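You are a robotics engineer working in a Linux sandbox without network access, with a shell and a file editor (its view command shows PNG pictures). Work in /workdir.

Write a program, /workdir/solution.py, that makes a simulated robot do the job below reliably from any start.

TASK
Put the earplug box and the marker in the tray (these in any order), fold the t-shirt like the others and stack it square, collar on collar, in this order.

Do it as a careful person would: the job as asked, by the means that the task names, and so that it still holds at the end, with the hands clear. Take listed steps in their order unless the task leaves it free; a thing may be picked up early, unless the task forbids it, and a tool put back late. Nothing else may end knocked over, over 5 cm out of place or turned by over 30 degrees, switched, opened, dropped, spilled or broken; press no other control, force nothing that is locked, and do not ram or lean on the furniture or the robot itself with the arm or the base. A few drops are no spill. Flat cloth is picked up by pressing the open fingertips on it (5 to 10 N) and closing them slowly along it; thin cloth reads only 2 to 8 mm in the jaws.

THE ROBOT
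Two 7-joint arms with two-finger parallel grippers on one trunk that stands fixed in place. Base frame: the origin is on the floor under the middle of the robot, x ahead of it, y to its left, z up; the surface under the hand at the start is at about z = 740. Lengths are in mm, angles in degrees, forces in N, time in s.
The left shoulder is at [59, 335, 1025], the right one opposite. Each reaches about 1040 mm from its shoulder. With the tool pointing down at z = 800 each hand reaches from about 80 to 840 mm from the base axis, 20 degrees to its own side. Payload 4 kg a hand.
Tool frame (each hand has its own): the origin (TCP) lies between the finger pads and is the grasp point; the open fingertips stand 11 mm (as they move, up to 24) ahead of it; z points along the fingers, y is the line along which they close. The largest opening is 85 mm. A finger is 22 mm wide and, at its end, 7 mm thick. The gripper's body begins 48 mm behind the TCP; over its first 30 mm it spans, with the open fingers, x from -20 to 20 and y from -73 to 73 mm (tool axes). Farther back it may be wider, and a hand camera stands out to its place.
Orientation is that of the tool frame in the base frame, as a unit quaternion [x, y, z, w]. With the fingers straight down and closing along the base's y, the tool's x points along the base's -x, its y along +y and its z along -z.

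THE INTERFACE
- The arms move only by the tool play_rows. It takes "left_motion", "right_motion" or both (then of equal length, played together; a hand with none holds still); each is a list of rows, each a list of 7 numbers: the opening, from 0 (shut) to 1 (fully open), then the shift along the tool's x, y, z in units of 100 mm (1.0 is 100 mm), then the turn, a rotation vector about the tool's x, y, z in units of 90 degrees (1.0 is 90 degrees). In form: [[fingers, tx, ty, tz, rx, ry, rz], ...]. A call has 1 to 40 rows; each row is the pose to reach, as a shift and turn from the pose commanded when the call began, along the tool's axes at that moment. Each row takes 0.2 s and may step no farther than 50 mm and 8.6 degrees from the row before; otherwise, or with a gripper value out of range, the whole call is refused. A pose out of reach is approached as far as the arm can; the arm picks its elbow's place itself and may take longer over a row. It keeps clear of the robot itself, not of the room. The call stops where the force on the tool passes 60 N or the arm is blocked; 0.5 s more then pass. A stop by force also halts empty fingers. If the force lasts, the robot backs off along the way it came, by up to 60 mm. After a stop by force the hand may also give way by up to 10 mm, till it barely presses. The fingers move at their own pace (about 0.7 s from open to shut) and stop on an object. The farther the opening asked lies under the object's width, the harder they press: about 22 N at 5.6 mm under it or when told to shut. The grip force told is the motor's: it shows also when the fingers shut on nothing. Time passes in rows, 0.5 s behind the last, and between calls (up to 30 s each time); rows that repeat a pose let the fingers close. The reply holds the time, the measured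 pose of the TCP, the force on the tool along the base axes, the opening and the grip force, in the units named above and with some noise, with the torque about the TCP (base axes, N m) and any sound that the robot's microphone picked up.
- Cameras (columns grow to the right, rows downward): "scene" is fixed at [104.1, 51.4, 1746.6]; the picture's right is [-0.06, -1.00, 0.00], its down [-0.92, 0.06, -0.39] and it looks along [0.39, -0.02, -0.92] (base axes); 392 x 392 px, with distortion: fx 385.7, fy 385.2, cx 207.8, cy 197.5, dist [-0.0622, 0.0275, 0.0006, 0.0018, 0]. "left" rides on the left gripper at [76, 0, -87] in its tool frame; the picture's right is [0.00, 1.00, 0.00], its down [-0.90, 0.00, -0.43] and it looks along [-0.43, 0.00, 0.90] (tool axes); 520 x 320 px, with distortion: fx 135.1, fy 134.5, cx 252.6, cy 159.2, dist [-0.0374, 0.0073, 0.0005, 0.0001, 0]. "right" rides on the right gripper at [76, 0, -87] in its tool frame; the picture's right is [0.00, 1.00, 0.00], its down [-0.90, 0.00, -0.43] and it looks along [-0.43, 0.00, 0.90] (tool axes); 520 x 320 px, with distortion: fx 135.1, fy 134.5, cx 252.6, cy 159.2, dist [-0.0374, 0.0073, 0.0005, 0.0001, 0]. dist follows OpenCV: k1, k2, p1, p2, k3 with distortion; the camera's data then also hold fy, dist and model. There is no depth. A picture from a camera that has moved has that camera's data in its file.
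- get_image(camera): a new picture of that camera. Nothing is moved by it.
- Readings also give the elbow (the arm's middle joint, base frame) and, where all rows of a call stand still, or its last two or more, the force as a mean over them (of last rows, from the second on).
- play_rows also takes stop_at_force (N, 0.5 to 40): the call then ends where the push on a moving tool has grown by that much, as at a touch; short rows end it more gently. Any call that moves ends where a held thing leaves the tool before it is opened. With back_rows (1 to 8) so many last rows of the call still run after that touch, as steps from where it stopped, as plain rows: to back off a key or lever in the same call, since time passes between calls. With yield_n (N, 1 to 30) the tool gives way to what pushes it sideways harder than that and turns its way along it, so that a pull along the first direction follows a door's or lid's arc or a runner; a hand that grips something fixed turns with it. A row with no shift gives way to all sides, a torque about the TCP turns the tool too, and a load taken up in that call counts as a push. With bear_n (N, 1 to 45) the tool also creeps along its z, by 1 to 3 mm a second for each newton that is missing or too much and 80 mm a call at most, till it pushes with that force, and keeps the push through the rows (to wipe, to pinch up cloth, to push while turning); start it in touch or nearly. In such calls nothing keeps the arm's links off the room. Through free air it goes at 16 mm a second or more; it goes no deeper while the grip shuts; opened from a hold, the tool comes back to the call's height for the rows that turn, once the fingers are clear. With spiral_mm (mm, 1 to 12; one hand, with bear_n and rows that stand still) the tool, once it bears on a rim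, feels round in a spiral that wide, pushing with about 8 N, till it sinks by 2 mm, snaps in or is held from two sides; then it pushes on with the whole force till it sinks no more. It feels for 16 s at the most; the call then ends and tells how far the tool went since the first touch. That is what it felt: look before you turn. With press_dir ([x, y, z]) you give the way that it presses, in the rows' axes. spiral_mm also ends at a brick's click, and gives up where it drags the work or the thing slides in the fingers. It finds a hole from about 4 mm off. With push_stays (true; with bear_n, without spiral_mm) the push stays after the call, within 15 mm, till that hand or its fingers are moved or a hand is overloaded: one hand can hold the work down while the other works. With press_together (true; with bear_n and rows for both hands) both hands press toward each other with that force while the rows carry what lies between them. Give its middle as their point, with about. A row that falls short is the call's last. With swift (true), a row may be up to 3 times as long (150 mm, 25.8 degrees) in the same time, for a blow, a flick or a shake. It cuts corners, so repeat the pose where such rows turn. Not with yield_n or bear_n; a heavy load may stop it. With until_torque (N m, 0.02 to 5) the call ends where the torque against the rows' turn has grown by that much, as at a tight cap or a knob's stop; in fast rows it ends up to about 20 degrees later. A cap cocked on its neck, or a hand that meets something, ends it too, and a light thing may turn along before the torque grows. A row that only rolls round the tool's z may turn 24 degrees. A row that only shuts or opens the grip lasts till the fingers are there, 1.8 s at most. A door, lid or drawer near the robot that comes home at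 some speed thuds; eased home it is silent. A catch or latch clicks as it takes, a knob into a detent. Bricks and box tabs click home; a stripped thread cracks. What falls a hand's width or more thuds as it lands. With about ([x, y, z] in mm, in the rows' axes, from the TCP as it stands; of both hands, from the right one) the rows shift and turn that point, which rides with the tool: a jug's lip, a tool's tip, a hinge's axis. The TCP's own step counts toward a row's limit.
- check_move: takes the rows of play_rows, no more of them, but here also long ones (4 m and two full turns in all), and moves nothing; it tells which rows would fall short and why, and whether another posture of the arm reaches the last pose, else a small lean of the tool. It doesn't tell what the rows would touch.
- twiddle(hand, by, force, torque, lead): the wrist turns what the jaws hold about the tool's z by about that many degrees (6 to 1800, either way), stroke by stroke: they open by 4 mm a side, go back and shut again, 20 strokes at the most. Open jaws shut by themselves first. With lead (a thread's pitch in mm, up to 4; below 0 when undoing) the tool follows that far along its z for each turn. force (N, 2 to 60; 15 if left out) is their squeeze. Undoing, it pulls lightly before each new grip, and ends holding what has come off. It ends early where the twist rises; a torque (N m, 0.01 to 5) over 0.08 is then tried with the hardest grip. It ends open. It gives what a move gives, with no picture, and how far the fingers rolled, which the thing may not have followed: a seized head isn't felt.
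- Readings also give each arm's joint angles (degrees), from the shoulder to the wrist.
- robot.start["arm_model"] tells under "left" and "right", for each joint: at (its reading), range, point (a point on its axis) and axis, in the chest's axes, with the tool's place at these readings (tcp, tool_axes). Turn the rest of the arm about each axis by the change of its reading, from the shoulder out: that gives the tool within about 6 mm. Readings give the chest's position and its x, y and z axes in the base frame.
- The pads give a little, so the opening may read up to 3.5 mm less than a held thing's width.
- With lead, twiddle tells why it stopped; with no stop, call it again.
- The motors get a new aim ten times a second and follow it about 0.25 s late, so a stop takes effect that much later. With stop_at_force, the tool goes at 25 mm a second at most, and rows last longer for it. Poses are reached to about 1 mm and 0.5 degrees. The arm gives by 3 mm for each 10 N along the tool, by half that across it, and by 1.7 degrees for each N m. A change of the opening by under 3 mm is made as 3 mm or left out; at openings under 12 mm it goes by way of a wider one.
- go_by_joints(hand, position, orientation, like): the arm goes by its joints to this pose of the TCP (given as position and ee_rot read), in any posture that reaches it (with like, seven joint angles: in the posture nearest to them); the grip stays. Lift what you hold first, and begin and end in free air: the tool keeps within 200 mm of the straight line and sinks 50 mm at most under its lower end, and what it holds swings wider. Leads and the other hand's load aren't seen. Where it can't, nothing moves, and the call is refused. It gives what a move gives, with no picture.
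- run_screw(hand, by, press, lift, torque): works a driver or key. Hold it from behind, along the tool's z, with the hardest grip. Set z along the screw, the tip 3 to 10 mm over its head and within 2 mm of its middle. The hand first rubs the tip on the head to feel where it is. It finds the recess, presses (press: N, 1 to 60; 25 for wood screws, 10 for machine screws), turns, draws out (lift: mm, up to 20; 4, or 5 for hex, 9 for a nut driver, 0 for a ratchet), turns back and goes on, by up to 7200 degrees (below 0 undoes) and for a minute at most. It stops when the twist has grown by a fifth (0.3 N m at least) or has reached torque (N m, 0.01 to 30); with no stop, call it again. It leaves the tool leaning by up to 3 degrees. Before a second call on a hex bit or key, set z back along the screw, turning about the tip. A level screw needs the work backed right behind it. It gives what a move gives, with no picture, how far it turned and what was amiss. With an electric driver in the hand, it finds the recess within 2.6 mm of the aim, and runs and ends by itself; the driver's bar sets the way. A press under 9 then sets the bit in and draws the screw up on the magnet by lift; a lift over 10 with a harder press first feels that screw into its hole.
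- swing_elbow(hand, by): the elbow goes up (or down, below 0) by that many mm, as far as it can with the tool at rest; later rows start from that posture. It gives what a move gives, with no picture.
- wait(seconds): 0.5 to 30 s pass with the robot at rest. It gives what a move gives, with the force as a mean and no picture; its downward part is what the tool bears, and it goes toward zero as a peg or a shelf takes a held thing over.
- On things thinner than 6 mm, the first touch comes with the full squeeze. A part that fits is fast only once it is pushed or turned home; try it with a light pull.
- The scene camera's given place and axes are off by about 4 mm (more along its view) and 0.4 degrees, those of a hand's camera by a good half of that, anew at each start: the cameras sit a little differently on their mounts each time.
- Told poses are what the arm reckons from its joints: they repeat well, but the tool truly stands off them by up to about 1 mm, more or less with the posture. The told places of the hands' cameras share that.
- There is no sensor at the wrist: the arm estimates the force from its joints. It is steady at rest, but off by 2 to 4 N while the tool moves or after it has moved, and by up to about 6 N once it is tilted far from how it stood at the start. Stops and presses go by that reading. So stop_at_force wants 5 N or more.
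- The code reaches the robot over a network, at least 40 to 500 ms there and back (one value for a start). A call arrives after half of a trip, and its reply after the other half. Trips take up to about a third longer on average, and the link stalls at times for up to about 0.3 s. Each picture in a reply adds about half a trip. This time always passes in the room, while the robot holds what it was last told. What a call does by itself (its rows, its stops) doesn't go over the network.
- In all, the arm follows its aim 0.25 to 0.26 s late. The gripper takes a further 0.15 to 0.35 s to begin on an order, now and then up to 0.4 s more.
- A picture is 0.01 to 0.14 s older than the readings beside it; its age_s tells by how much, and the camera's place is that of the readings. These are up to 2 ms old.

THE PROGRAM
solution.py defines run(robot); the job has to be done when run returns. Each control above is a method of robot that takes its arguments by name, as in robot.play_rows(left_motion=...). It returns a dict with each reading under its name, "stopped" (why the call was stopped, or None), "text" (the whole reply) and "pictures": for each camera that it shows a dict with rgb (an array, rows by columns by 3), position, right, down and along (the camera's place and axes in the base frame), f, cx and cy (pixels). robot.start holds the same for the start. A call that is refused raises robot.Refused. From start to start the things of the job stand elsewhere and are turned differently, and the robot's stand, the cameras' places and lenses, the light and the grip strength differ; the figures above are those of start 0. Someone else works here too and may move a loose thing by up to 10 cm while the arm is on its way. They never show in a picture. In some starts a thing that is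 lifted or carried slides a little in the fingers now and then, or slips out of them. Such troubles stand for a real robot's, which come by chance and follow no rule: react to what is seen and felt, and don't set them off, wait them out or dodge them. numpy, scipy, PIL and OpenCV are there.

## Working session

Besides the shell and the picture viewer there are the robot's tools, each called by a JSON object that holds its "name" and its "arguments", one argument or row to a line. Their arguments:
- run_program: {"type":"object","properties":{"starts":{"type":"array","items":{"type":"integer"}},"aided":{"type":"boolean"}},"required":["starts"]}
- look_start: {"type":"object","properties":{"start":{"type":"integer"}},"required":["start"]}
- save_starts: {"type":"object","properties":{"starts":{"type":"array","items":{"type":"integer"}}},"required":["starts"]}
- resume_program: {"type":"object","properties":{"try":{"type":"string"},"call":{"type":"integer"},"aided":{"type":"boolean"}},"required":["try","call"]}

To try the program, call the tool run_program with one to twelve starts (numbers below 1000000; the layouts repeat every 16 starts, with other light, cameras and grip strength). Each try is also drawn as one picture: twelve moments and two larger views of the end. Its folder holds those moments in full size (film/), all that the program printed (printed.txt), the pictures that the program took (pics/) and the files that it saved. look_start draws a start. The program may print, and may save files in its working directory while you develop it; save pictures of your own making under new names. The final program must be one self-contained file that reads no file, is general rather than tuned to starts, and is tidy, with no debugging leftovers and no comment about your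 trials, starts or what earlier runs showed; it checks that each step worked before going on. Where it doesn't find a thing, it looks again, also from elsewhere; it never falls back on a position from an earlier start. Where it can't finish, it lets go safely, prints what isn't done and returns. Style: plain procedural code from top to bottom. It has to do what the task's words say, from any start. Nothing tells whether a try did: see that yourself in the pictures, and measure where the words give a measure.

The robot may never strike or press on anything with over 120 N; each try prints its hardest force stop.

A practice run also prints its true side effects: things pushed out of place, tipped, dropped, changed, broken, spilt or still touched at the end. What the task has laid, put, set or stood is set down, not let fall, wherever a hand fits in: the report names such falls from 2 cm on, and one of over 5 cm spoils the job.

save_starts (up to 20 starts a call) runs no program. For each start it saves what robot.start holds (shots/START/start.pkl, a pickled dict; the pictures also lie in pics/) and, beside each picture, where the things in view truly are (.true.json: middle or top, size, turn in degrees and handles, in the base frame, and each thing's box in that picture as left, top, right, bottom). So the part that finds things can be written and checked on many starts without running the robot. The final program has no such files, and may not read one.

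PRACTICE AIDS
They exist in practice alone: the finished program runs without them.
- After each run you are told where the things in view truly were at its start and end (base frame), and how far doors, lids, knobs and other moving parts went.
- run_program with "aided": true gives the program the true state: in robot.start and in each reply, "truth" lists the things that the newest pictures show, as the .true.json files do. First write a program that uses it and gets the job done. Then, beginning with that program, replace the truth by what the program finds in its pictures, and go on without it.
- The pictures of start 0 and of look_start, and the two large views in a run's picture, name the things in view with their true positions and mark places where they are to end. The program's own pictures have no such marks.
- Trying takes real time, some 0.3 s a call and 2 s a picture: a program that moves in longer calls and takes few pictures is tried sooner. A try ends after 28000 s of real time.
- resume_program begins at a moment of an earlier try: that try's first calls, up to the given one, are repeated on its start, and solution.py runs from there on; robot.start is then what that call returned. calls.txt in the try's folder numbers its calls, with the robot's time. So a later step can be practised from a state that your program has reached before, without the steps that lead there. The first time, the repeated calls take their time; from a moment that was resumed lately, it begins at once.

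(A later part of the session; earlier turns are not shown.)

```bash
cd /workdir && cat dev/p_things.py dev/p_dev.py
```

```text
# ---------------------------------------------------------------- the earplug box and the marker

# name: head against the thing's heading, width there, opening before the grip, fingertips' z, place across the tray
THINGS = {"earplug box": (90, 55, 75, TABLE + 3, 25), "marker": (0, 18, 35, TABLE + 4, -23)}
LEFT_VIEWS = [(480, 150), (600, 200), (430, -30), (400, 330), (650, -50)]
CARRY = 43.0


def find_things():
    """The poses of the tray and of the things, looking from one place after another till all are seen."""
    poses = dict.fromkeys(["tray", *THINGS])
    for xy in LEFT_VIEWS:
        travel({"left": state(xy, 1030, -180, opening=85)})
        pictures = [look("left")]
        poses = {name: locate(pictures, name, xy, 400) if pose is None else pose for name, pose in poses.items()}
        if all(pose is not None for pose in poses.values()):
            break
    if poses["tray"] is None:
        raise Trouble("the tray was not found")
    return poses


def in_tray(name, poses):
    if poses[name] is None:
        return False
    corners = local(poses["tray"], place(poses[name], MODELS[name][1]))
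    return bool((abs(corners) < (86, 61)).all())


def hover(name, pose, aim, height):
    """Brings the left hand to aim(pose) at that height, till the thing is seen to stay there. Returns the aim."""
    for _ in range(5):
        move({"left": [changed(aim(pose), z=height)]}, step=35)
        before, pose = pose, locate([look("left")], name, pose[:2], 150)
        if pose is None:
            break
        pose[2] = wrap(pose[2], before[2], 180)
        if np.linalg.norm(pose[:2] - before[:2]) < 9 and abs(pose[2] - before[2]) < 7:
            return aim(pose)
    raise Trouble(f"the {name} was lost from sight")


def put_in_tray(name, poses):
    turn, size, opening, z, across = THINGS[name]
    for other in THINGS:
        if other != name and in_tray(other, poses):
            across = -np.sign(local(poses["tray"], poses[other][:2])[1]) * abs(across)
    thing, tray = poses[name].copy(), poses["tray"].copy()
    thing[2], tray_head = wrap(thing[2] + turn, -110, 180) - turn, wrap(tray[2] + turn, -110, 180) - tray[2]
    inside = np.all(abs(local(tray, thing[:2])) < (80, 55))

    def over_thing(pose):
        return state(pose[:2], z + 4 * inside, pose[2] + turn, opening=opening)

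    def over_tray(pose):
        return state(place(pose, (0, across)), z + 5, pose[2] + tray_head)

    travel({"left": changed(over_thing(thing), z=880)})
    grip = hover(name, thing, over_thing, 815)
    move({"left": [changed(grip, z=785)]})
    if not move({"left": [grip]}, stop_at_force=8) and now("left")[2] > grip[2] + 4:
        raise Trouble(f"the fingers came down on something beside the {name}")
    seen = locate([look("left")], name, grip[:2], 150)
    if seen is not None and np.linalg.norm(seen[:2] - grip[:2]) > 15:
        raise Trouble(f"the {name} has moved")
    move({"left": [changed(grip, opening=0)]})
    move({"left": [changed(grip, rise=CARRY, opening=0)]}, step=20)
    if width("left") < 0.6 * size:
        raise Trouble(f"the {name} is not in the hand")
    spot = hover("tray", tray, over_tray, z + CARRY)
    move({"left": [changed(spot, rise=CARRY - 5)]})
    if width("left") < 0.6 * size:
        raise Trouble(f"the {name} slipped out of the hand")
    move({"left": [spot]}, stop_at_force=7)
    move({"left": [changed(now("left"), opening=width("left") + 11)]})
    move({"left": [changed(now("left"), z=850)]}, step=30)


def fill_tray():
    """Returns the tray's pose and the names of the things that are not in it."""
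    for attempt in range(9):
        poses = find_things()
        missing = [name for name in THINGS if not in_tray(name, poses)]
        seen = [name for name in missing if poses[name] is not None]
        if not seen or attempt == 8:
            return poses["tray"], missing
        name = seen[attempt // 2 % len(seen)]
        try:
            put_in_tray(name, poses)
        except Trouble as trouble:
            print(f"Trying again: {trouble}.")
            let_go()




# ================================================================ development only
import time, json, inspect, traceback
BASE = dict(
    sleeve=dict(bite=36, out=4, thick=3, most=8, least=2.9, force=7),
    side=dict(bite=33, out=4, thick=3, most=0, least=2.5, force=7),
    hem=dict(bite=34, out=4, thick=5, most=14, least=6.0, force=7),
    packet=dict(bite=42, out=8, thick=9, most=20, least=11.0, force=8),
    tries=2, corner=101, at_cuff=0, middle=(420, -55), cuff_in=4, hem_in=24, arc=0.8, fwd2=3,
    side2=26, spread=5, apart=8, high=280, short=40, z2=20, stroke2=40, lay2=((300, 280), (170, 210), (60, 100), (15, 45)),
    gap=55, pile_x=580, nu=32, fu=80, stretch=3, over=25, dv=0, du=0, clear=45, dip=10, bow=15, pull=35, z3=24, stroke3=50)
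P = {}
SAME = dict(zip((1, 17, 33, 49, 65, 81, 97, 113, 129, 145, 161, 177), ([418.2,191.4,1077.8],[516.0,170.9,1022.5],[497.4,218.3,1043.4],[518.1,258.4,989.9],[441.9,127.6,1064.5],[492.1,230.4,1041.6],[486.6,241.7,1007.9],[516.7,168.6,975.1],[506.5,198.0,1006.9],[510.2,186.6,984.0],[482.6,250.1,1021.8],[410.9,206.6,1079.2])))
FP = {0: [507.5, 194.4, 1018.4], 2: [463.4, 284.4, 1056.9], 3: [489.1, 239.2, 1020.0], 4: [499.2, 213.5, 979.1], 5: [486.7, 242.1, 1009.6], 6: [417.5, 192.4, 1076.2], 7: [498.9, 215.7, 1012.5], 8: [510.0, 184.9, 1021.7], 9: [489.4, 235.5, 1055.1], 10: [491.9, 231.4, 1038.4], 11: [487.7, 240.2, 1016.9], 12: [514.5, 174.1, 1026.9], 13: [525.5, 286.3, 985.8], 14: [512.9, 180.0, 976.9], 15: [480.6, 253.1, 1015.5], **SAME}
D = dict(calls=0, truth={}, pics=0)


def log(*a):
    with open("log.txt", "a") as f:
        print(*a, file=f)


def caller():
    return "/".join(f.function for f in inspect.stack(0)[2:7][::-1] if f.function not in ("move", "look", "run", "real_run", "fold_and_stack", "<module>", "snap", "note", "carry", "<dictcomp>", "locate_spy") and f.filename == inspect.stack(0)[0].filename)


class Spy:
    def __init__(s, robot):
        s.r, s.start, s.Refused = robot, robot.start, robot.Refused

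    def play_rows(s, **k):
        t = time.time()
        r = s.r.play_rows(**k)
        D["calls"] += 1
        keep, S["last"] = S["last"], r
        hands = [h for h in HANDS if h + "_motion" in k]
        log("#%d %s t=%.0f real %.0f n=%d" % (D["calls"], caller(), r["time_s"], time.time() - t, len(k[hands[0] + "_motion"])), r["stopped"] or "", *["| %s %s F%s w%.1f" % (h[0], np.round(now(h)[:6]).astype(int).tolist(), np.round(r[h + "_wrist_force"]).astype(int).tolist(), r[h + "_gripper_width"]) for h in hands])
        S["last"] = keep
        for ln in r["text"].split("\n"):
            if not ln.startswith(("time_s", "left_", "right_", "chest", "left joints", "right joints", "stopped", "truth")) and ln.strip():
                log("     !!", ln[:300], r["left_joint angles"], r["right_joint angles"])
        return r

    def get_image(s, camera, name=None):
        r = s.r.get_image(camera=camera)
        D["calls"] += 1
        name = "p%03d_%s_%s" % (D["calls"], name or caller().split("/")[-1], camera)
        p = r["pictures"][camera]
        cv2.imwrite(name + ".png", p["rgb"][:, :, ::-1])
        for t in r.get("truth", []):
            D["truth"][t["name"] if t["name"] != "folded red t-shirt" or t["centre"][2] > 760 else "lower"] = t
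        json.dump({**{k: (v.tolist() if isinstance(v, np.ndarray) else v) for k, v in p.items() if k != "rgb"}, "opening": S["last"].get(camera + "_gripper_width", 0), "truth": D["truth"]}, open(name + ".json", "w"))
        t = D["truth"].get("red t-shirt")
        log("#%d %s" % (D["calls"], name), *(("top", t["top_z"], "neck", t["neck"][:2]) if t else ()))
        return r


def note(tag, *a):
    log("   NOTE", tag, *[x for x in a if not (isinstance(x, str) and x in HANDS)])
    if DRY:
        log("      elbows", S["last"]["left_elbow"], S["last"]["right_elbow"], np.round(S["last"]["left_joint angles"]), np.round(S["last"]["right_joint angles"]))
        return
    if not PICTURES:
        return
    if tag in ("pinch", "flip"):
        for h in a:
            if isinstance(h, str) and h in HANDS:
                S["robot"].get_image(h, tag + (str(a[0]) if tag == "flip" else ""))
    if tag == "laid":
        pile = a[0]
        travel({"right": state(place(pile, (0, 10)), 1060, pile[2] + 90, opening=85)})
        S["robot"].get_image("right", "laid")
        log("   truth", {k: (t["centre"], t.get("yaw")) for k, t in D["truth"].items() if k in ("lower", "folded red t-shirt")})
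        move({"right": [state(place(pile, (-215, -20)), 885, pile[2] - 180 + 360, 35 * unit(pile[2]), 85)]}) if False else None
        move({"right": [state(place(pile, (0, -230)), 900, pile[2], 0 * unit(pile[2]), 85)]})
        S["robot"].get_image("right", "laidR")
        move({"right": [changed(now("right"), z=900), state(place(pile, (0, 240)), 900, pile[2], 0 * unit(pile[2]), 85), state(place(pile, (0, 240)), 830, pile[2], 0 * unit(pile[2]), 85)]})
        S["robot"].get_image("right", "laidL")
    if tag == "end":
        log("   truth", {k: (t["centre"], t.get("yaw")) for k, t in D["truth"].items() if k != "red t-shirt"})


def locate_spy(pictures, name, near, within):
    pose = real_locate(pictures, name, near, within)
    t = D["truth"].get(name)
    log("   locate", name, None if pose is None else pose.round(1).tolist(), "%.2f" % S["match"], *((t["centre"], t["yaw"]) if t else ()))
    return pose


real_run, real_locate, locate = run, locate, locate_spy


def run(robot):
    which = min(FP, key=lambda i: np.linalg.norm(np.array(FP[i]) - robot.start["left_position"]))
    variant = VARIANTS.get(which, {}) if np.linalg.norm(np.array(FP[which]) - robot.start["left_position"]) < 0.6 else {}
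    for k, v in BASE.items():
        P[k] = {**v, **variant.get(k, {})} if isinstance(v, dict) else variant.get(k, v)
    log("start", which, variant)
    t = time.time()
    try:
        if DRY:
            dry_setup()
        real_run(Spy(robot))
    except Exception:
        log(traceback.format_exc())
        print("crash")
    log("wall", time.time() - t)


def dry_setup():
    """Moves over everything, touching nothing, with made-up places."""
    g = globals()
    g["TABLE"], g["PILE_TOP"] = 790.0, 829.0
    g["fill_tray"] = lambda: (np.array([400.0, 260.0, 10.0]), [])
    g["look"] = lambda hand: None
    g["edge"] = lambda pictures, pose, a, b, z=0, reach=0: np.array([a, b], float)
    g["width"] = lambda hand: 12.0
    real_move = move
    g["move"] = lambda ways, step=45.0, **o: real_move(ways, step)
    fixed = {"flat shirt": P["dry_shirt"], "pile": P["dry_pile"]}

    def fake(pictures, name, near, within):
        return np.array(fixed.pop(name), float) if name in fixed else np.r_[near[:2], 8.0]
    g["locate"] = fake
```

```bash
cd /workdir && cat dev/p_cloth.py
```

```text
# ---------------------------------------------------------------- the t-shirt

LEFT_PARKED = state((400, 280), 930, -20, opening=85)


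def survey(name, near, within, views):
    """The pose of a garment and the pictures of it, taken with the right hand from above the given points."""
    for extra in ((0, 0), (-40, 70), (60, -70)):
        pictures = []
        for xy in views:
            travel({"right": state(np.add(xy, extra), 1040, 99, opening=85)})
            pictures.append(look("right"))
        pose = locate(pictures, name, near, within)
        if pose is not None:
            return pose, pictures
        within += 100
    raise Trouble(f"the {name} was not found")


def pinch_rows(hand, point, inward, head, kind):
    """States that shut the fingers on the cloth's edge at point: the inner finger stays on the cloth, while the
    outer one sweeps over the table toward it, the hand leaning more as they near each other."""
    bite, outside, thick, steepest = (P[kind][k] for k in ("bite", "out", "thick", "most"))
    openings = np.r_[1, 1, np.linspace(1, 0, 8)[1:], 0, 0] * (bite + outside)
    spot, along = point + bite * unit(inward), wrap(inward + 90, heading(point - SHOULDER[hand][:2]), 180)
    extra = in_reach(hand, state(spot, TABLE + thick, head, steepest * unit(inward)), along, 712)[4:6] - steepest * unit(inward)
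    rows = []
    for opening, ordered in zip(openings, np.r_[openings[0], openings[2:], 0]):
        tilt = min(steepest, np.degrees(np.arcsin(min(1, P[kind].get("lift", thick) / (opening + 7)))))
        s = state(spot, TABLE + thick + 11 * np.sin(np.radians(np.linalg.norm(extra))), head, tilt * unit(inward) + extra, ordered)
        outward = rotation(s).apply([0, 1, 0])
        outward *= -np.sign(outward[:2] @ unit(inward))
        s[:3] += opening / 2 * outward + max(0, opening - 13) ** 2 / 410 * pointing(s)
        s[2] += max(0, opening * abs(outward[2]) + 7 * np.sin(np.radians(tilt)) - thick)
        rows.append(s)
    return rows


def take(pose, grips):
    """Pinches up the cloth. grips gives for each hand, in the pose's frame: the kind of pinch, the point on the
    edge, the heading into the cloth, the head, and the edges that fix the point. Returns the hands' states."""
    held = {}

    def plan(hand, shift=(0, 0)):
        kind, point, inward, head, _ = grips[hand]
        return pinch_rows(hand, place(pose, np.add(point, shift)), pose[2] + inward, pose[2] + head, kind)

    for attempt in range(3):
        rows = {hand: plan(hand) for hand in grips if hand not in held}
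        move({hand: [changed(r[0], -90 * pointing(r[0])[:2], -90 * pointing(r[0])[2])] for hand, r in rows.items()})
        for hand in rows:
            kind, point, _, _, sides = grips[hand]
            pictures = [look(hand)]
            lines = [edge(pictures, pose, a, b, TABLE + P[kind]["thick"]) for a, b in sides]
            normals = np.array([unit(heading(b - a) - 90) for a, b in lines])
            rows[hand] = plan(hand, np.linalg.lstsq(normals, [n @ (a - point) for n, (a, _) in zip(normals, lines)], rcond=None)[0])
        move({hand: [changed(r[0], rise=28), changed(r[0], rise=12), changed(r[0], rise=2)] for hand, r in rows.items()})
        move(rows, bear_n=max(P[grips[hand][0]]["force"] for hand in rows))
        note("pinch", {hand: (grips[hand][0], width(hand)) for hand in rows}, *rows)
        for hand, r in rows.items():
            if width(hand) >= (P[grips[hand][0]]["least"] if attempt < P["tries"] - 1 else 1.2):
                held[hand] = r[-1]
        if len(held) == len(grips):
            return held
        move({hand: [changed(s, rise=1) for s in r[-3:0:-2]] + [changed(r[0], rise=30, opening=r[0][6] + 6)] for hand, r in rows.items() if hand not in held})
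    raise Trouble("the fingers did not catch the cloth")


def carry(ways, step=35.0):
    move(ways, step)
    if any(width(hand) < 0.8 for hand in ways):
        raise Trouble("the cloth slipped out of the fingers")


def release(ends, ways, opening=24.0, stroke=40.0):
    """Opens the fingers and brushes the pinched edge out flat with them as they leave."""
    ends = {hand: changed(s, opening=opening) for hand, s in ends.items()}
    move({hand: [s] for hand, s in ends.items()})
    move({hand: [changed(s, ways[hand] * stroke), changed(s, ways[hand] * (stroke + 10), 40), changed(s, ways[hand] * (stroke + 10), 100)]
          for hand, s in ends.items()}, step=25)


def arc(start, end, height, count=18):
    states = []
    for angle in np.linspace(0, np.pi, count + 1)[1:]:
        radius = (abs(np.cos(angle)) ** 1.5 + np.sin(angle) ** 1.5) ** (-1 / 1.5)
        states.append(changed(start + (end - start) * (1 - radius * np.cos(angle)) / 2, rise=height * radius * np.sin(angle)))
    return states


def side_grips(side):
    """The grips at the sleeve's outer corner and at the side of the hem, for the left (1) or right (-1) side."""
    def mirrored(*points):
        return (np.array(points) * (1, side))[::side]

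    cuff, top = CUFF_LOW - CUFF_TOP, SHOULDER_TIP - CUFF_TOP
    sleeve = ("sleeve", CUFF_TOP * (1, side), -side * P["corner"], side * (90 - P["corner"]),
              [mirrored(CUFF_TOP + 0.5 * top, CUFF_TOP + 0.05 * top), mirrored(CUFF_TOP + 0.04 * cuff, CUFF_TOP + 0.5 * cuff)])
    if P["at_cuff"]:
        sleeve = ("sleeve", (CUFF_TOP + P["at_cuff"] * cuff / 163) * (1, side), -side * 57.8, side * 32.2, [mirrored(CUFF_TOP + 0.04 * cuff, CUFF_TOP + 0.5 * cuff)])
    return sleeve, ("side", np.array([20, side * HEM]), -side * 90, 0, [mirrored((90, HEM), (8, HEM))])


def fold_left_side(pose, tray):
    """Folds the left side in, and first draws the shirt by these grips to where both hands reach it well."""
    u, v = unit(pose[2]), unit(pose[2] + 90)
    wanted = local(pose, P["middle"])[1] + 17
    drag = max(min(wanted, local(pose, place(tray, MODELS["tray"][1]))[:, 1].min() - HEM + 25), wanted - 45, 20)
    sleeve, hem = side_grips(1)
    travel({"left": state(place(pose, (380, 400)), 900, 10, opening=40), "right": state(place(pose, (80, 120)), 900, 9, opening=40)})
    ways = {}
    for hand, s in take(pose, {"left": sleeve, "right": hem}).items():
        along, across = local(pose, s[:2])
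        reach = across - HALF
        landing = place(pose, (along + 8, HALF - reach + drag + (P["cuff_in"] if hand == "left" else P["hem_in"])))
        end = in_reach(hand, state(landing, TABLE + 20, pose[2] - 20), span=705) if hand == "left" else state(landing, TABLE + 12, pose[2])
        far = changed(s, (drag - 15) * v + 8 * u, z=TABLE + 55, lean=0.6 * s[4:6])
        drawn = [changed(s + (far - s) * f, z=s[2] + (far[2] - s[2]) * min(1, 2.5 * f)) for f in np.linspace(0.1, 1, 10)]
        over = arc(changed(far, 15 * v, z=s[2]), end, P["arc"] * reach if hand == "left" else 0.8 * reach)
        ways[hand] = drawn + [changed(p, z=max(p[2], far[2])) for p in over[2:9]] + over[9:]
    carry(ways, 45)
    release({hand: way[-1] for hand, way in ways.items()}, {"left": -v, "right": -v})
    travel({"left": LEFT_PARKED, "right": changed(now("right"), z=900)})
    return place(pose, (0, drag - 17))


def fold_right_side(pose, pictures):
    v = unit(pose[2] + 90)
    left_edge = edge(pictures, pose, (640, HALF), (30, HALF), TABLE + 8, 40)
    note("left edge", left_edge.round())
    sleeve, hem = side_grips(-1)
    travel({"right": state((620, -620), 920, -20, (15, -10), 40), "left": state(place(pose, (90, 0)), 900, 0, opening=40)})
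    starts = take(pose, {"left": hem})
    starts["left"] = changed(starts["left"], 4 * v, z=TABLE + 20, lean=-30 * v)
    carry({"left": [changed(now("left"), z=TABLE + 16), starts["left"]]})
    move({"right": [state(place(pose, sleeve[1]), 900, pose[2], opening=40)]})
    starts.update(take(pose, {"right": sleeve}))
    ways = {}
    for hand, s in starts.items():
        along, across = local(pose, s[:2])
        fold = np.clip(np.interp(along, left_edge[::-1, 0], left_edge[::-1, 1]) - 2 * HALF, -HALF - 15, -HALF + 15)
        reach = fold - across + (4 if hand == "left" else 0)
        landing = place(pose, (along + P["fwd2"], fold + reach - (P["cuff_in"] if hand == "right" else P["hem_in"])))
        end = in_reach(hand, state(landing, TABLE + 22, pose[2] + 20), span=705) if hand == "right" else state(landing, TABLE + 16, pose[2], -30 * v)
        ways[hand] = arc(s, end, P["arc"] * reach if hand == "right" else 0.8 * reach)
    carry(ways, 45)
    release({"right": ways["right"][-1]}, {"right": v})
    move({"right": [state((640, -430), 950, 20, opening=85)]})
    upright = changed(ways["left"][-1], z=TABLE + 12, lean=(0, 0))
    move({"left": [upright]})
    release({"left": upright}, {"left": v})
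    travel({"left": LEFT_PARKED})


def between_sides(pictures, pose, low, high, z):
    """The pose moved onto the middle line between the cloth's two long edges, and their distances from it at low and high."""
    left, right = edge(pictures, pose, (high, HALF), (low, HALF), z, 40)[::-1], edge(pictures, pose, (low, -HALF), (high, -HALF), z, 40)
    a, b = (left + right) / 2
    turn = heading(b - a)
    return np.r_[place(pose, a - low * unit(turn)), pose[2] + turn], (left - right)[:, 1] / 2


def fold_in_half(pose, pictures):
    """Lifts the hem, draws the shirt nearer by it and lays it down just short of the neck."""
    pose, _ = between_sides(pictures, pose, 30, 640, TABLE + 8)
    u, v = unit(pose[2]), unit(pose[2] + 90)
    sides = {"left": edge(pictures, pose, (200, HALF), (10, HALF), TABLE + 8)[1, 1], "right": edge(pictures, pose, (10, -HALF), (200, -HALF), TABLE + 8)[0, 1]}
    note("strip", pose.round(1), sides, _)
    grips = {}
    for hand, across in sides.items():
        across -= np.sign(across) * P["side2"]
        grips[hand] = ("hem", np.array([0, across]), 0, -90, [((0, across + 18), (0, max(across - 50, sides["right"] + 4)))])
    travel({hand: state(place(pose, grip[1] + (20, 0)), 880, pose[2] - 90, -np.sign(sides[hand]) * P["apart"] * v, 40) for hand, grip in grips.items()})
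    starts = take(pose, grips)
    ways = {}
    for hand, s in starts.items():
        outward = np.sign(sides[hand]) * v
        s = starts[hand] = changed(s, P["spread"] * outward, lean=-P["apart"] * outward)
        ways[hand] = [changed(s, -20 * u, 60), changed(s, -60 * u, 200), changed(s, -100 * u, P["high"])]
    carry(ways)
    pictures = [look("right")]
    drawn = np.r_[place(pose, (51 - P["high"], 0)), pose[2]]
    neck = edge(pictures, drawn, (NECK + 3, -45), (NECK + 3, 45), TABLE + 3, 70)[:, 0].mean() - 3
    drawn, _ = between_sides(pictures, drawn, neck - 240, neck - 30, TABLE + 8)
    note("drawn", drawn.round(1), neck, _, "right")
    u, middle = unit(drawn[2]), (starts["left"][:2] + starts["right"][:2]) / 2
    for hand, s in starts.items():
        landing = place(drawn, (neck - P["short"] - P["hem"]["bite"], local(np.r_[middle, pose[2]], s[:2])[1]))
        end = state(landing, TABLE + P["z2"], drawn[2] - 90, s[4:6] / 2)
        ways[hand] = [changed(end, -back * u, z=TABLE + up) for back, up in P["lay2"]] + [end]
    carry(ways)
    release({hand: way[-1] for hand, way in ways.items()}, dict.fromkeys(HANDS, u), stroke=P["stroke2"])
    travel({"left": LEFT_PARKED, "right": changed(now("right"), z=900)})
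    return place(drawn, (neck - 160, 0))


def push_pile(pose, goal):
    """Slides the pile to the goal pose with the right hand's two open fingers against its side."""
    way = local(pose, goal[:2])
    side = -np.sign(way[1])
    off = np.clip(-HALF * way[0] / abs(way[1]), -50, 50)
    states = []
    for p in np.linspace(pose, goal, int(np.linalg.norm(way) / 15) + 2):
        s = state(place(p, (off, side * 150)), TABLE + 7, p[2] + side * 90, 20 * (side > 0) * unit(p[2] - 90), 85)
        tilt = 0
        for _ in range(3):
            tip = changed(s, (side * (11 / np.cos(tilt) - 7) - 35 * np.tan(tilt) * (side < 0)) * unit(p[2] + 90))
            tip = in_reach("right", tip, p[2] - 77, 712)
            tilt = np.radians(np.linalg.norm(tip[4:6]))
        uneven = 46 * abs(rotation(tip).apply([0, 1, 0])[2])
        states.append(changed(tip, z=TABLE + 5 + 11 * np.sin(tilt) - 12 * np.cos(tilt) + uneven))
    start = changed(states[0], side * (32 if side > 0 else 14) * unit(pose[2] + 90))
    travel({"right": changed(start, z=PILE_TOP + 60)})
    move({"right": [changed(start, z=PILE_TOP + 20)]}, step=20)
    if not move({"right": [start]}, stop_at_force=10):
        move({"right": [changed(now("right"), z=880)]})
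        return
    move({"right": states}, step=16)
    back = side * 25 * unit(goal[2] + 90)
    move({"right": [changed(states[-1], back), changed(states[-1], back, z=880)]})


def slide_pile(name, pose, goal):
    """Slides the pile, looking after each push, till it is near the goal. Returns its pose."""
    for _ in range(5):
        way = local(pose, goal[:2])
        if abs(way[1]) < 22:
            return pose
        aim = np.r_[place(pose, (0, 110)), pose[2]] if way[1] > 280 else goal
        push_pile(pose, aim)
        pose, _ = survey(name, aim[:2], 150, [aim[:2]])
        note("pushed", np.round(aim), np.round(pose))
    raise Trouble("the pile did not slide as it should")


def turn_onto_pile(packet, pictures, pile):
    """Lifts the folded shirt by its right edge and lays it on the pile the other side up."""
    packet, half = between_sides(pictures, packet, -160, 130, TABLE + 12)
    near = edge(pictures, packet, (-180, 120), (-180, -120), TABLE + 12, 40)[:, 0].mean()
    far = edge(pictures, packet, (163, -45), (163, 45), TABLE + 3, 40)[:, 0].mean() + 17
    note("packet", packet.round(1), half, near, far)
    u, v, half, bite = unit(packet[2]), unit(packet[2] + 90), half.mean(), P["packet"]["bite"]
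    spots = {"left": near + P["nu"], "right": far - P["fu"]}
    grips = {hand: ("packet", np.array([along, -half]), 90, 0, [((along - 20, -half), (along + (70 if hand == "left" else 40), -half))]) for hand, along in spots.items()}
    travel({"left": state(place(packet, (spots["left"], 0)), 850, packet[2], opening=50), "right": state(place(packet, (spots["right"], -half)), 880, packet[2], opening=50)})
    length, ways = 2 * half - bite, {}
    first, last = -138 - P["over"], half - bite + P["dv"]
    for hand, s in take(packet, grips).items():
        stretch = P["stretch"] * (1 if hand == "right" else -1)
        s = changed(s, stretch * u)

        def leaning(p, tilts):
            toward = pile[2] - 80 if hand == "left" else heading(p[:2] - SHOULDER[hand][:2])
            return changed(p, lean=tilts[hand == "right"] * unit(toward))

        def over_pile(across, up, tilts):
            return leaning(state(place(pile, (spots[hand] + stretch - (near + far) / 2 + P["du"], across)), PILE_TOP + up, pile[2]), tilts)

        ways[hand] = [[changed(s, 15 * v, 50, lean=0.5 * s[4:6]), leaning(changed(s, 60 * v, z=TABLE + 0.8 * length), (40, 10)),
                       leaning(changed(s, 50 * v, z=PILE_TOP + length + P["clear"]), (65, 15))],
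                      [over_pile(first, length + P["clear"], (76, 25)), over_pile(first, length - P["dip"], (76, 25))],
                      [over_pile(first + 55, length - P["dip"] - 20, (76, 25)), over_pile((first + last) / 2, length / 2 + P["bow"], (55, 15)),
                       over_pile(last - P["pull"], 40, (30, 5)), over_pile(last, P["z3"], (30, 5))]]
    for k in range(3):
        carry({hand: way[k] for hand, way in ways.items()}, 30)
        note("flip", k, *HANDS)
    v = unit(pile[2] + 90)
    release({"right": ways["right"][-1][-1]}, {"right": v}, 32, P["stroke3"])
    move({"right": [state(place(pile, (150, -170)), 950, 0, opening=85)]})
    upright = in_reach("left", changed(ways["left"][-1][-1], lean=(0, 0)), pile[2], 715)
    move({"left": [upright]})
    release({"left": upright}, {"left": v}, 32, P["stroke3"])
    move({"left": [changed(now("left"), 200 * v), LEFT_PARKED]})


def fold_and_stack(tray):
    travel({"left": LEFT_PARKED})
    pose, _ = survey("flat shirt", (350, -250), 300, [(660, -400), (610, -100)])
    if abs(pose[2]) > 35:
        raise Trouble("the t-shirt lies at too great an angle for the arms")
    hem = fold_left_side(pose, tray)
    pose, pictures = survey("shirt with one side folded", hem, 150, [place((*hem, pose[2]), (340, -40)), place((*hem, pose[2]), (340, -230))])
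    fold_right_side(pose, pictures)
    pose, pictures = survey("shirt with both sides folded", pose[:2], 150, [place(pose, (340, -10))])
    middle = fold_in_half(pose, pictures)
    packet, _ = survey("folded shirt", middle, 150, [middle])
    home, _ = survey("pile", (650, -700), 250, [(600, -640)])
    beside = place(packet, (0, -HALF - P["gap"] - 138))
    pile = slide_pile("pile", home, np.r_[beside + (P["pile_x"] - beside[0]) * unit(packet[2]), packet[2]])
    packet, pictures = survey("folded shirt", packet[:2], 100, [packet[:2]])
    turn_onto_pile(packet, pictures, pile)
    note("laid", pile)
    pile = slide_pile("pile with the shirt", pile, home)
    note("end", home)


def run(robot):
    S.update(robot=robot, last=robot.start, opening={hand: robot.start[hand + "_gripper_width"] for hand in HANDS})
    undone = ["the earplug box and the marker are not in the tray", "the t-shirt is not folded and stacked"]
    try:
        move({"right": [state((520, -480), 1030, 130, opening=85)]})
        tray, missing = fill_tray()
        undone[:1] = [f"the {name} is not in the tray" for name in missing]
        if not missing:
            fold_and_stack(tray)
            undone = []
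    except Trouble as trouble:
        print(f"Stopped: {trouble}.")
        try:
            let_go()
        except Trouble as further:
            print(f"While letting go: {further}.")
    print("Not done: " + "; ".join(undone) + "." if undone else "Done.")
```

{"name": "run_program", "arguments": {
  "starts": [1,17,33,49,65,81]
}}

```text
start 1: the program ran to its end; ended at 192 s after 59 calls; force stops 0; side effects: none; picture: runs/012_start1/film.png
truly, at the start (base frame, mm): earplug box middle [321.0, 70.0, 751.0], turned -39.0 degrees; tray inside top [381.0, 245.0, 744.0], turned -95.0 degrees; marker middle [447.0, 79.0, 749.0], turned 16.0 degrees; red t-shirt middle [694.0, -223.0, 742.0], its own corners (two of the hem, then the upper outer ends) [[370.0, -526.0, 742.0], [292.0, -35.0, 742.0], [817.0, 163.0, 741.0], [930.0, -552.0, 741.0]], the middle of its top edge [1003.0, -174.0, 742.0], 100% lying open; tray middle [381.0, 245.0, 755.0], turned -95.0 degrees
truly, at the end (base frame, mm): earplug box middle [321.0, 70.0, 751.0], turned -39.0 degrees; tray inside top [381.0, 245.0, 744.0], turned -95.0 degrees; marker middle [447.0, 79.0, 749.0], turned 16.0 degrees; red t-shirt middle [694.0, -223.0, 742.0], its own corners (two of the hem, then the upper outer ends) [[370.0, -526.0, 742.0], [292.0, -35.0, 742.0], [817.0, 163.0, 741.0], [930.0, -552.0, 741.0]], the middle of its top edge [1003.0, -174.0, 742.0], 100% lying open
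Stopped: a move ended early (out of reach).
Not done: the t-shirt is not folded and stacked.

start 17: the program ran to its end; ended at 211 s after 71 calls; force stops 0; side effects: none; picture: runs/012_start17/film.png
truly, at the start (base frame, mm): earplug box middle [321.0, 70.0, 751.0], turned -39.0 degrees; tray inside top [381.0, 246.0, 744.0], turned -95.0 degrees; marker middle [447.0, 80.0, 749.0], turned 16.0 degrees; red t-shirt middle [694.0, -223.0, 742.0], its own corners (two of the hem, then the upper outer ends) [[370.0, -526.0, 742.0], [292.0, -34.0, 742.0], [816.0, 163.0, 741.0], [931.0, -551.0, 741.0]], the middle of its top edge [1003.0, -173.0, 742.0], 100% lying open; tray middle [381.0, 246.0, 755.0], turned -95.0 degrees
truly, at the end (base frame, mm): earplug box middle [321.0, 70.0, 751.0], turned -39.0 degrees; tray inside top [381.0, 246.0, 744.0], turned -95.0 degrees; marker middle [447.0, 80.0, 749.0], turned 16.0 degrees; red t-shirt middle [694.0, -223.0, 742.0], its own corners (two of the hem, then the upper outer ends) [[370.0, -526.0, 742.0], [292.0, -34.0, 742.0], [816.0, 163.0, 741.0], [931.0, -551.0, 741.0]], the middle of its top edge [1003.0, -173.0, 742.0], 100% lying open; tray middle [381.0, 246.0, 755.0], turned -95.0 degrees; folded red t-shirt middle [709.0, -737.0, 769.0], turned -88.0 degrees; folded red t-shirt middle [716.0, -731.0, 750.0], turned -91.0 degrees
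Stopped: a move ended early (stopped in row 13 (left hand): the arm was blocked (forearm on something outside); the commanded pose is now the measured one).
Not done: the t-shirt is not folded and stacked.

start 33: the program ran to its end; ended at 170 s after 59 calls; force stops 0; side effects: none; picture: runs/012_start33/film.png
truly, at the start (base frame, mm): earplug box middle [321.0, 70.0, 751.0], turned -39.0 degrees; tray inside top [381.0, 246.0, 744.0], turned -95.0 degrees; marker middle [447.0, 80.0, 749.0], turned 16.0 degrees; red t-shirt middle [694.0, -223.0, 742.0], its own corners (two of the hem, then the upper outer ends) [[370.0, -526.0, 742.0], [292.0, -34.0, 742.0], [816.0, 163.0, 741.0], [931.0, -551.0, 741.0]], the middle of its top edge [1003.0, -173.0, 742.0], 100% lying open; tray middle [381.0, 246.0, 755.0], turned -95.0 degrees
truly, at the end (base frame, mm): earplug box middle [321.0, 70.0, 751.0], turned -39.0 degrees; tray inside top [381.0, 246.0, 744.0], turned -95.0 degrees; marker middle [447.0, 80.0, 749.0], turned 16.0 degrees; red t-shirt middle [694.0, -223.0, 742.0], its own corners (two of the hem, then the upper outer ends) [[370.0, -526.0, 742.0], [292.0, -34.0, 742.0], [816.0, 163.0, 741.0], [931.0, -551.0, 741.0]], the middle of its top edge [1003.0, -173.0, 742.0], 100% lying open; tray middle [381.0, 246.0, 755.0], turned -95.0 degrees
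Stopped: a move ended early (out of reach).
Not done: the t-shirt is not folded and stacked.

start 49: the program ran to its end; ended at 215 s after 76 calls; force stops 0; side effects: none; picture: runs/012_start49/film.png
truly, at the start (base frame, mm): earplug box middle [321.0, 70.0, 751.0], turned -39.0 degrees; tray inside top [381.0, 246.0, 744.0], turned -95.0 degrees; marker middle [447.0, 80.0, 749.0], turned 16.0 degrees; red t-shirt middle [694.0, -223.0, 742.0], its own corners (two of the hem, then the upper outer ends) [[370.0, -526.0, 742.0], [292.0, -34.0, 742.0], [816.0, 163.0, 741.0], [931.0, -551.0, 741.0]], the middle of its top edge [1003.0, -173.0, 742.0], 100% lying open; tray middle [381.0, 246.0, 755.0], turned -95.0 degrees
truly, at the end (base frame, mm): earplug box middle [321.0, 70.0, 751.0], turned -39.0 degrees; tray inside top [381.0, 246.0, 744.0], turned -95.0 degrees; marker middle [447.0, 80.0, 749.0], turned 16.0 degrees; red t-shirt middle [694.0, -223.0, 742.0], its own corners (two of the hem, then the upper outer ends) [[370.0, -526.0, 742.0], [292.0, -34.0, 742.0], [816.0, 163.0, 741.0], [931.0, -551.0, 741.0]], the middle of its top edge [1003.0, -173.0, 742.0], 100% lying open; tray middle [381.0, 246.0, 755.0], turned -95.0 degrees; folded red t-shirt middle [709.0, -737.0, 769.0], turned -88.0 degrees; folded red t-shirt middle [716.0, -731.0, 750.0], turned -91.0 degrees
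Done.

start 65: the program ran to its end; ended at 215 s after 71 calls; force stops 0; side effects: pressed on wall right with the arm or base; picture: runs/012_start65/film.png
truly, at the start (base frame, mm): earplug box middle [321.0, 70.0, 751.0], turned -39.0 degrees; tray inside top [381.0, 246.0, 744.0], turned -95.0 degrees; marker middle [447.0, 80.0, 749.0], turned 16.0 degrees; red t-shirt middle [694.0, -223.0, 742.0], its own corners (two of the hem, then the upper outer ends) [[370.0, -526.0, 742.0], [292.0, -34.0, 742.0], [816.0, 163.0, 741.0], [931.0, -551.0, 741.0]], the middle of its top edge [1003.0, -173.0, 742.0], 100% lying open; tray middle [381.0, 246.0, 755.0], turned -95.0 degrees
truly, at the end (base frame, mm): earplug box middle [321.0, 70.0, 751.0], turned -39.0 degrees; tray inside top [381.0, 246.0, 744.0], turned -95.0 degrees; marker middle [447.0, 80.0, 749.0], turned 16.0 degrees; red t-shirt middle [694.0, -223.0, 742.0], its own corners (two of the hem, then the upper outer ends) [[370.0, -526.0, 742.0], [292.0, -34.0, 742.0], [816.0, 163.0, 741.0], [931.0, -551.0, 741.0]], the middle of its top edge [1003.0, -173.0, 742.0], 100% lying open; tray middle [381.0, 246.0, 755.0], turned -95.0 degrees; folded red t-shirt middle [709.0, -737.0, 769.0], turned -88.0 degrees; folded red t-shirt middle [716.0, -731.0, 750.0], turned -91.0 degrees
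Stopped: a move ended early (stopped in row 12 (left hand): the arm was blocked (upper arm on something outside); the commanded pose is now the measured one).
Not done: the t-shirt is not folded and stacked.

start 81: the program ran to its end; ended at 187 s after 59 calls; force stops 0; side effects: none; picture: runs/012_start81/film.png
truly, at the start (base frame, mm): earplug box middle [321.0, 70.0, 751.0], turned -39.0 degrees; tray inside top [381.0, 246.0, 744.0], turned -95.0 degrees; marker middle [447.0, 80.0, 749.0], turned 16.0 degrees; red t-shirt middle [694.0, -223.0, 742.0], its own corners (two of the hem, then the upper outer ends) [[370.0, -526.0, 742.0], [292.0, -34.0, 742.0], [816.0, 163.0, 741.0], [931.0, -551.0, 741.0]], the middle of its top edge [1003.0, -173.0, 742.0], 100% lying open; tray middle [381.0, 246.0, 755.0], turned -95.0 degrees
truly, at the end (base frame, mm): earplug box middle [321.0, 70.0, 751.0], turned -39.0 degrees; tray inside top [381.0, 246.0, 744.0], turned -95.0 degrees; marker middle [447.0, 80.0, 749.0], turned 16.0 degrees; red t-shirt middle [694.0, -223.0, 742.0], its own corners (two of the hem, then the upper outer ends) [[370.0, -526.0, 742.0], [292.0, -34.0, 742.0], [816.0, 163.0, 741.0], [931.0, -551.0, 741.0]], the middle of its top edge [1003.0, -173.0, 742.0], 100% lying open; tray middle [381.0, 246.0, 755.0], turned -95.0 degrees
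Stopped: a move ended early (out of reach).
Not done: the t-shirt is not folded and stacked.
```

```bash
cd /workdir && for k in 1 17 33 49 65 81; do echo "=== $k"; grep -n -B2 -A1 '!!' runs/012_start$k/log.txt | cut -c1-420; tail -3 runs/012_start$k/log.txt | cut -c1-300; done
```

```text
=== 1
79-#57 turn_onto_pile/travel/<lambda> t=189 real 6 n=14  | l [440, -55, 850, 8, 0, 0] F[0, 1, -1] w49.9 | r [705, -159, 879, 8, 0, 0] F[2, 1, 1] w49.9
80-#58 turn_onto_pile/take/<lambda> t=191 real 3 n=4  | l [445, -166, 876, 8, 6, 8] F[0, 0, -1] w49.9 | r [704, -155, 881, 8, -1, 9] F[2, 1, 1] w49.9
81:     !! left hand out of reach, approached as far as the arm can: row 4 (row 4: the arm would meet the other arm; short by 27.0 mm and 2.0 degrees) [56.0, 54.1, -2.6, 48.6, 11.5, 81.3, -67.8] [2.2, 58.8, -28.0, 42.0, 15.2, 80.7, -11.1]
82-#59 let_go/<lambda> t=192 real 1 n=1  | l [445, -165, 896, 8, 6, 8] F[1, 0, 0] w49.9 | r [704, -156, 899, 8, -1, 9] F[2, 1, 1] w49.9
83:     !! left hand out of reach, approached as far as the arm can: row 1 (row 1: the arm would meet the other arm; short by 5.0 mm and 0.0 degrees) [56.0, 53.2, -2.6, 46.6, 11.3, 84.0, -67.3] [2.5, 58.6, -28.0, 39.1, 14.7, 84.1, -10.7]
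84-wall 201.71228098869324
#59 let_go/<lambda> t=192 real 1 n=1  | l [445, -165, 896, 8, 6, 8] F[1, 0, 0] w49.9 | r [704, -156, 899, 8, -1, 9] F[2, 1, 1] w49.9
     !! left hand out of reach, approached as far as the arm can: row 1 (row 1: the arm would meet the other arm; short by 5.0 mm and 0.0 degrees) [56.0, 53.2, -2.6, 46.6, 11.3, 84.0, -67.3] [2.5, 58.6, -28.0, 39.1, 14.7, 84.1, -10.7]
wall 201.71228098869324
=== 17
47-#35 fold_in_half/take/<lambda> t=99 real 2 n=4  | l [297, 41, 793, -82, 6, 1] F[0, 0, 1] w37.2 | r [329, -187, 793, -82, 6, 1] F[2, -1, 0] w37.2
48-#36 fold_in_half/take/<lambda> t=102 real 3 n=11  | l [314, 44, 794, -82, 22, 3] F[0, 0, 2] w0.0 | r [345, -183, 795, -82, 17, 2] F[0, 0, -2] w0.0
49:     !! right hand out of reach, approached as far as the arm can: row 8 (row 8: joint 4 at its end (1 is at the shoulder); short by 1.0 mm and 5.0 degrees) [75.7, 29.5, 11.9, 127.9, 44.5, 22.5, -25.0] [49.3, 21.5, 18.7, 144.7, -4.0, -0.5, -110.6]
50-   NOTE pinch {'left': ('hem', 12.0), 'right': ('hem', 12.0)}
--
100-#69 turn_onto_pile/release/<lambda> t=206 real 3 n=8  | l [409, -236, 954, 8, 14, 2] F[0, 1, 1] w32.0
101-#70 turn_onto_pile/<lambda> t=210 real 5 n=13 stopped in row 13 (left hand): the arm was blocked (forearm on something outside); the commanded pose is now the measured one | l [396, 206, 936, -15, 4, 0] F[0, 0, 1] w85.2
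102:     !! the left forearm leant on something, up to 32 N [-24.6, 68.2, -115.8, 111.1, 63.1, 104.9, -79.8] [-18.1, 61.8, -18.3, 19.3, 16.7, 92.8, 11.8]
103:     !! hardest press of base, trunk or arm so far: 31 N [-24.6, 68.2, -115.8, 111.1, 63.1, 104.9, -79.8] [-18.1, 61.8, -18.3, 19.3, 16.7, 92.8, 11.8]
104:     !! stops so far: 1 [-24.6, 68.2, -115.8, 111.1, 63.1, 104.9, -79.8] [-18.1, 61.8, -18.3, 19.3, 16.7, 92.8, 11.8]
105-#71 let_go/<lambda> t=211 real 2 n=1  | l [396, 206, 936, -15, 4, 0] F[0, 0, 2] w85.2 | r [753, -519, 951, 0, 7, -2] F[0, 0, -1] w85.2
106:     !! hardest press of base, trunk or arm so far: 31 N [-24.6, 68.1, -115.7, 111.1, 63.1, 104.8, -79.8] [-18.3, 60.8, -18.4, 21.5, 16.8, 91.1, 11.4]
107:     !! stops so far: 1 [-24.6, 68.1, -115.7, 111.1, 63.1, 104.8, -79.8] [-18.3, 60.8, -18.4, 21.5, 16.8, 91.1, 11.4]
108-wall 230.30955004692078
     !! hardest press of base, trunk or arm so far: 31 N [-24.6, 68.1, -115.7, 111.1, 63.1, 104.8, -79.8] [-18.3, 60.8, -18.4, 21.5, 16.8, 91.1, 11.4]
     !! stops so far: 1 [-24.6, 68.1, -115.7, 111.1, 63.1, 104.8, -79.8] [-18.3, 60.8, -18.4, 21.5, 16.8, 91.1, 11.4]
wall 230.30955004692078
=== 33
79-#57 turn_onto_pile/travel/<lambda> t=168 real 4 n=14  | l [488, -47, 849, 8, 0, 0] F[-1, 0, 1] w50.2 | r [754, -152, 880, 8, 4, 1] F[0, 0, 0] w50.2
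80-#58 turn_onto_pile/take/<lambda> t=170 real 1 n=4  | l [487, -110, 864, 8, 7, 5] F[0, 0, -1] w50.2 | r [753, -151, 881, 8, 2, 5] F[0, 2, -1] w50.2
81:     !! left hand out of reach, approached as far as the arm can: row 2 (row 2: the arm would meet the other arm; short by 6.0 mm and 1.0 degrees) [55.3, 48.7, 11.0, 62.2, 0.3, 69.2, -56.1] [10.3, 65.5, -11.8, 23.1, 6.3, 88.2, -7.0]
82-#59 let_go/<lambda> t=170 real 1 n=2  | l [486, -111, 900, 8, 7, 5] F[0, 0, -1] w50.2 | r [753, -150, 900, 8, 3, 5] F[0, 0, 0] w50.2
     !! left hand out of reach, approached as far as the arm can: row 2 (row 2: the arm would meet the other arm; short by 6.0 mm and 1.0 degrees) [55.3, 48.7, 11.0, 62.2, 0.3, 69.2, -56.1] [10.3, 65.5, -11.8, 23.1, 6.3, 88.2, -7.0]
#59 let_go/<lambda> t=170 real 1 n=2  | l [486, -111, 900, 8, 7, 5] F[0, 0, -1] w50.2 | r [753, -150, 900, 8, 3, 5] F[0, 0, 0] w50.2
wall 179.1961636543274
=== 49
79-#57 turn_onto_pile/travel/<lambda> t=167 real 5 n=14  | l [448, -54, 851, 8, 0, 0] F[0, 0, -2] w49.9 | r [715, -157, 880, 8, 0, 0] F[0, 0, -1] w49.9
80-#58 turn_onto_pile/take/<lambda> t=169 real 3 n=4  | l [453, -186, 881, 8, 8, 10] F[-2, 0, 0] w49.9 | r [712, -154, 881, 8, -1, 9] F[-2, 1, -1] w49.9
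81:     !! left hand out of reach, approached as far as the arm can: row 4 (row 4: the arm would meet the other arm; short by 5.0 mm and 0.0 degrees) [56.7, 58.4, -6.0, 39.2, 16.6, 87.3, -69.9] [-0.7, 64.3, -46.7, 36.5, 32.4, 86.4, -16.4]
82-#59 turn_onto_pile/take/<lambda> t=171 real 2 n=4  | l [466, -174, 796, 8, 8, 11] F[1, -1, 1] w49.9 | r [710, -141, 793, 8, -2, 9] F[-1, 1, 0] w49.9
   NOTE end [ 690. -750.    8.]
      elbows [136.0, 283.0, 1436.1] [327.0, -566.8, 1248.1] [ 36.  12.  33. 114.  -8.  57.  20.] [-40.  59. -51.  18.  48.  90. 124.]
wall 249.67084336280823
=== 65
99-#69 turn_onto_pile/release/<lambda> t=211 real 3 n=8  | l [407, -218, 954, 8, 6, 1] F[-1, 1, -2] w32.0
100-#70 turn_onto_pile/<lambda> t=214 real 5 n=12 stopped in row 12 (left hand): the arm was blocked (upper arm on something outside); the commanded pose is now the measured one | l [394, 228, 946, -27, 3, 1] F[0, -1, 0] w85.1
101:     !! the left upper arm leant on something, up to 177 N [-38.9, 36.2, -88.8, 110.9, -138.1, -72.3, 143.0] [-21.0, 64.5, -53.4, 20.5, 49.2, 96.1, 4.1]
102:     !! hardest press of base, trunk or arm so far: 174 N [-38.9, 36.2, -88.8, 110.9, -138.1, -72.3, 143.0] [-21.0, 64.5, -53.4, 20.5, 49.2, 96.1, 4.1]
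103:     !! stops so far: 1 [-38.9, 36.2, -88.8, 110.9, -138.1, -72.3, 143.0] [-21.0, 64.5, -53.4, 20.5, 49.2, 96.1, 4.1]
104-#71 let_go/<lambda> t=215 real 1 n=1  | l [394, 229, 946, -27, 3, 1] F[1, 1, -1] w84.9 | r [751, -500, 952, 0, 6, -2] F[1, 0, 0] w85.1
105:     !! the left upper arm leant on something, up to 37 N [-38.6, 36.2, -88.8, 110.9, -138.0, -72.4, 142.8] [-21.0, 64.5, -53.5, 20.7, 49.1, 96.0, 4.0]
106:     !! hardest press of base, trunk or arm so far: 174 N [-38.6, 36.2, -88.8, 110.9, -138.0, -72.4, 142.8] [-21.0, 64.5, -53.5, 20.7, 49.1, 96.0, 4.0]
107:     !! stops so far: 1 [-38.6, 36.2, -88.8, 110.9, -138.0, -72.4, 142.8] [-21.0, 64.5, -53.5, 20.7, 49.1, 96.0, 4.0]
108-wall 239.45766067504883
     !! hardest press of base, trunk or arm so far: 174 N [-38.6, 36.2, -88.8, 110.9, -138.0, -72.4, 142.8] [-21.0, 64.5, -53.5, 20.7, 49.1, 96.0, 4.0]
     !! stops so far: 1 [-38.6, 36.2, -88.8, 110.9, -138.0, -72.4, 142.8] [-21.0, 64.5, -53.5, 20.7, 49.1, 96.0, 4.0]
wall 239.45766067504883
=== 81
79-#57 turn_onto_pile/travel/<lambda> t=180 real 5 n=14  | l [441, -54, 853, 8, 0, 0] F[2, -1, 0] w50.0 | r [707, -159, 882, 8, 0, 0] F[1, 1, 0] w50.4
80-#58 turn_onto_pile/take/<lambda> t=182 real 2 n=4  | l [455, -152, 872, 8, -1, 6] F[0, 0, 0] w50.0 | r [705, -157, 881, 8, -1, 7] F[2, 2, 1] w50.4
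81:     !! left hand out of reach, approached as far as the arm can: row 3 (row 3: the arm would meet the other arm; short by 5.0 mm and 0.0 degrees) [52.7, 55.3, 1.4, 45.8, 2.1, 84.3, -60.5] [3.1, 59.9, -29.2, 39.7, 18.2, 83.1, -12.4]
82-#59 let_go/<lambda> t=187 real 5 n=1  | l [455, -151, 899, 8, -1, 6] F[2, -2, 0] w50.0 | r [705, -158, 898, 8, -1, 7] F[1, 2, 0] w50.4
     !! left hand out of reach, approached as far as the arm can: row 3 (row 3: the arm would meet the other arm; short by 5.0 mm and 0.0 degrees) [52.7, 55.3, 1.4, 45.8, 2.1, 84.3, -60.5] [3.1, 59.9, -29.2, 39.7, 18.2, 83.1, -12.4]
#59 let_go/<lambda> t=187 real 5 n=1  | l [455, -151, 899, 8, -1, 6] F[2, -2, 0] w50.0 | r [705, -158, 898, 8, -1, 7] F[1, 2, 0] w50.4
wall 204.04521799087524
```

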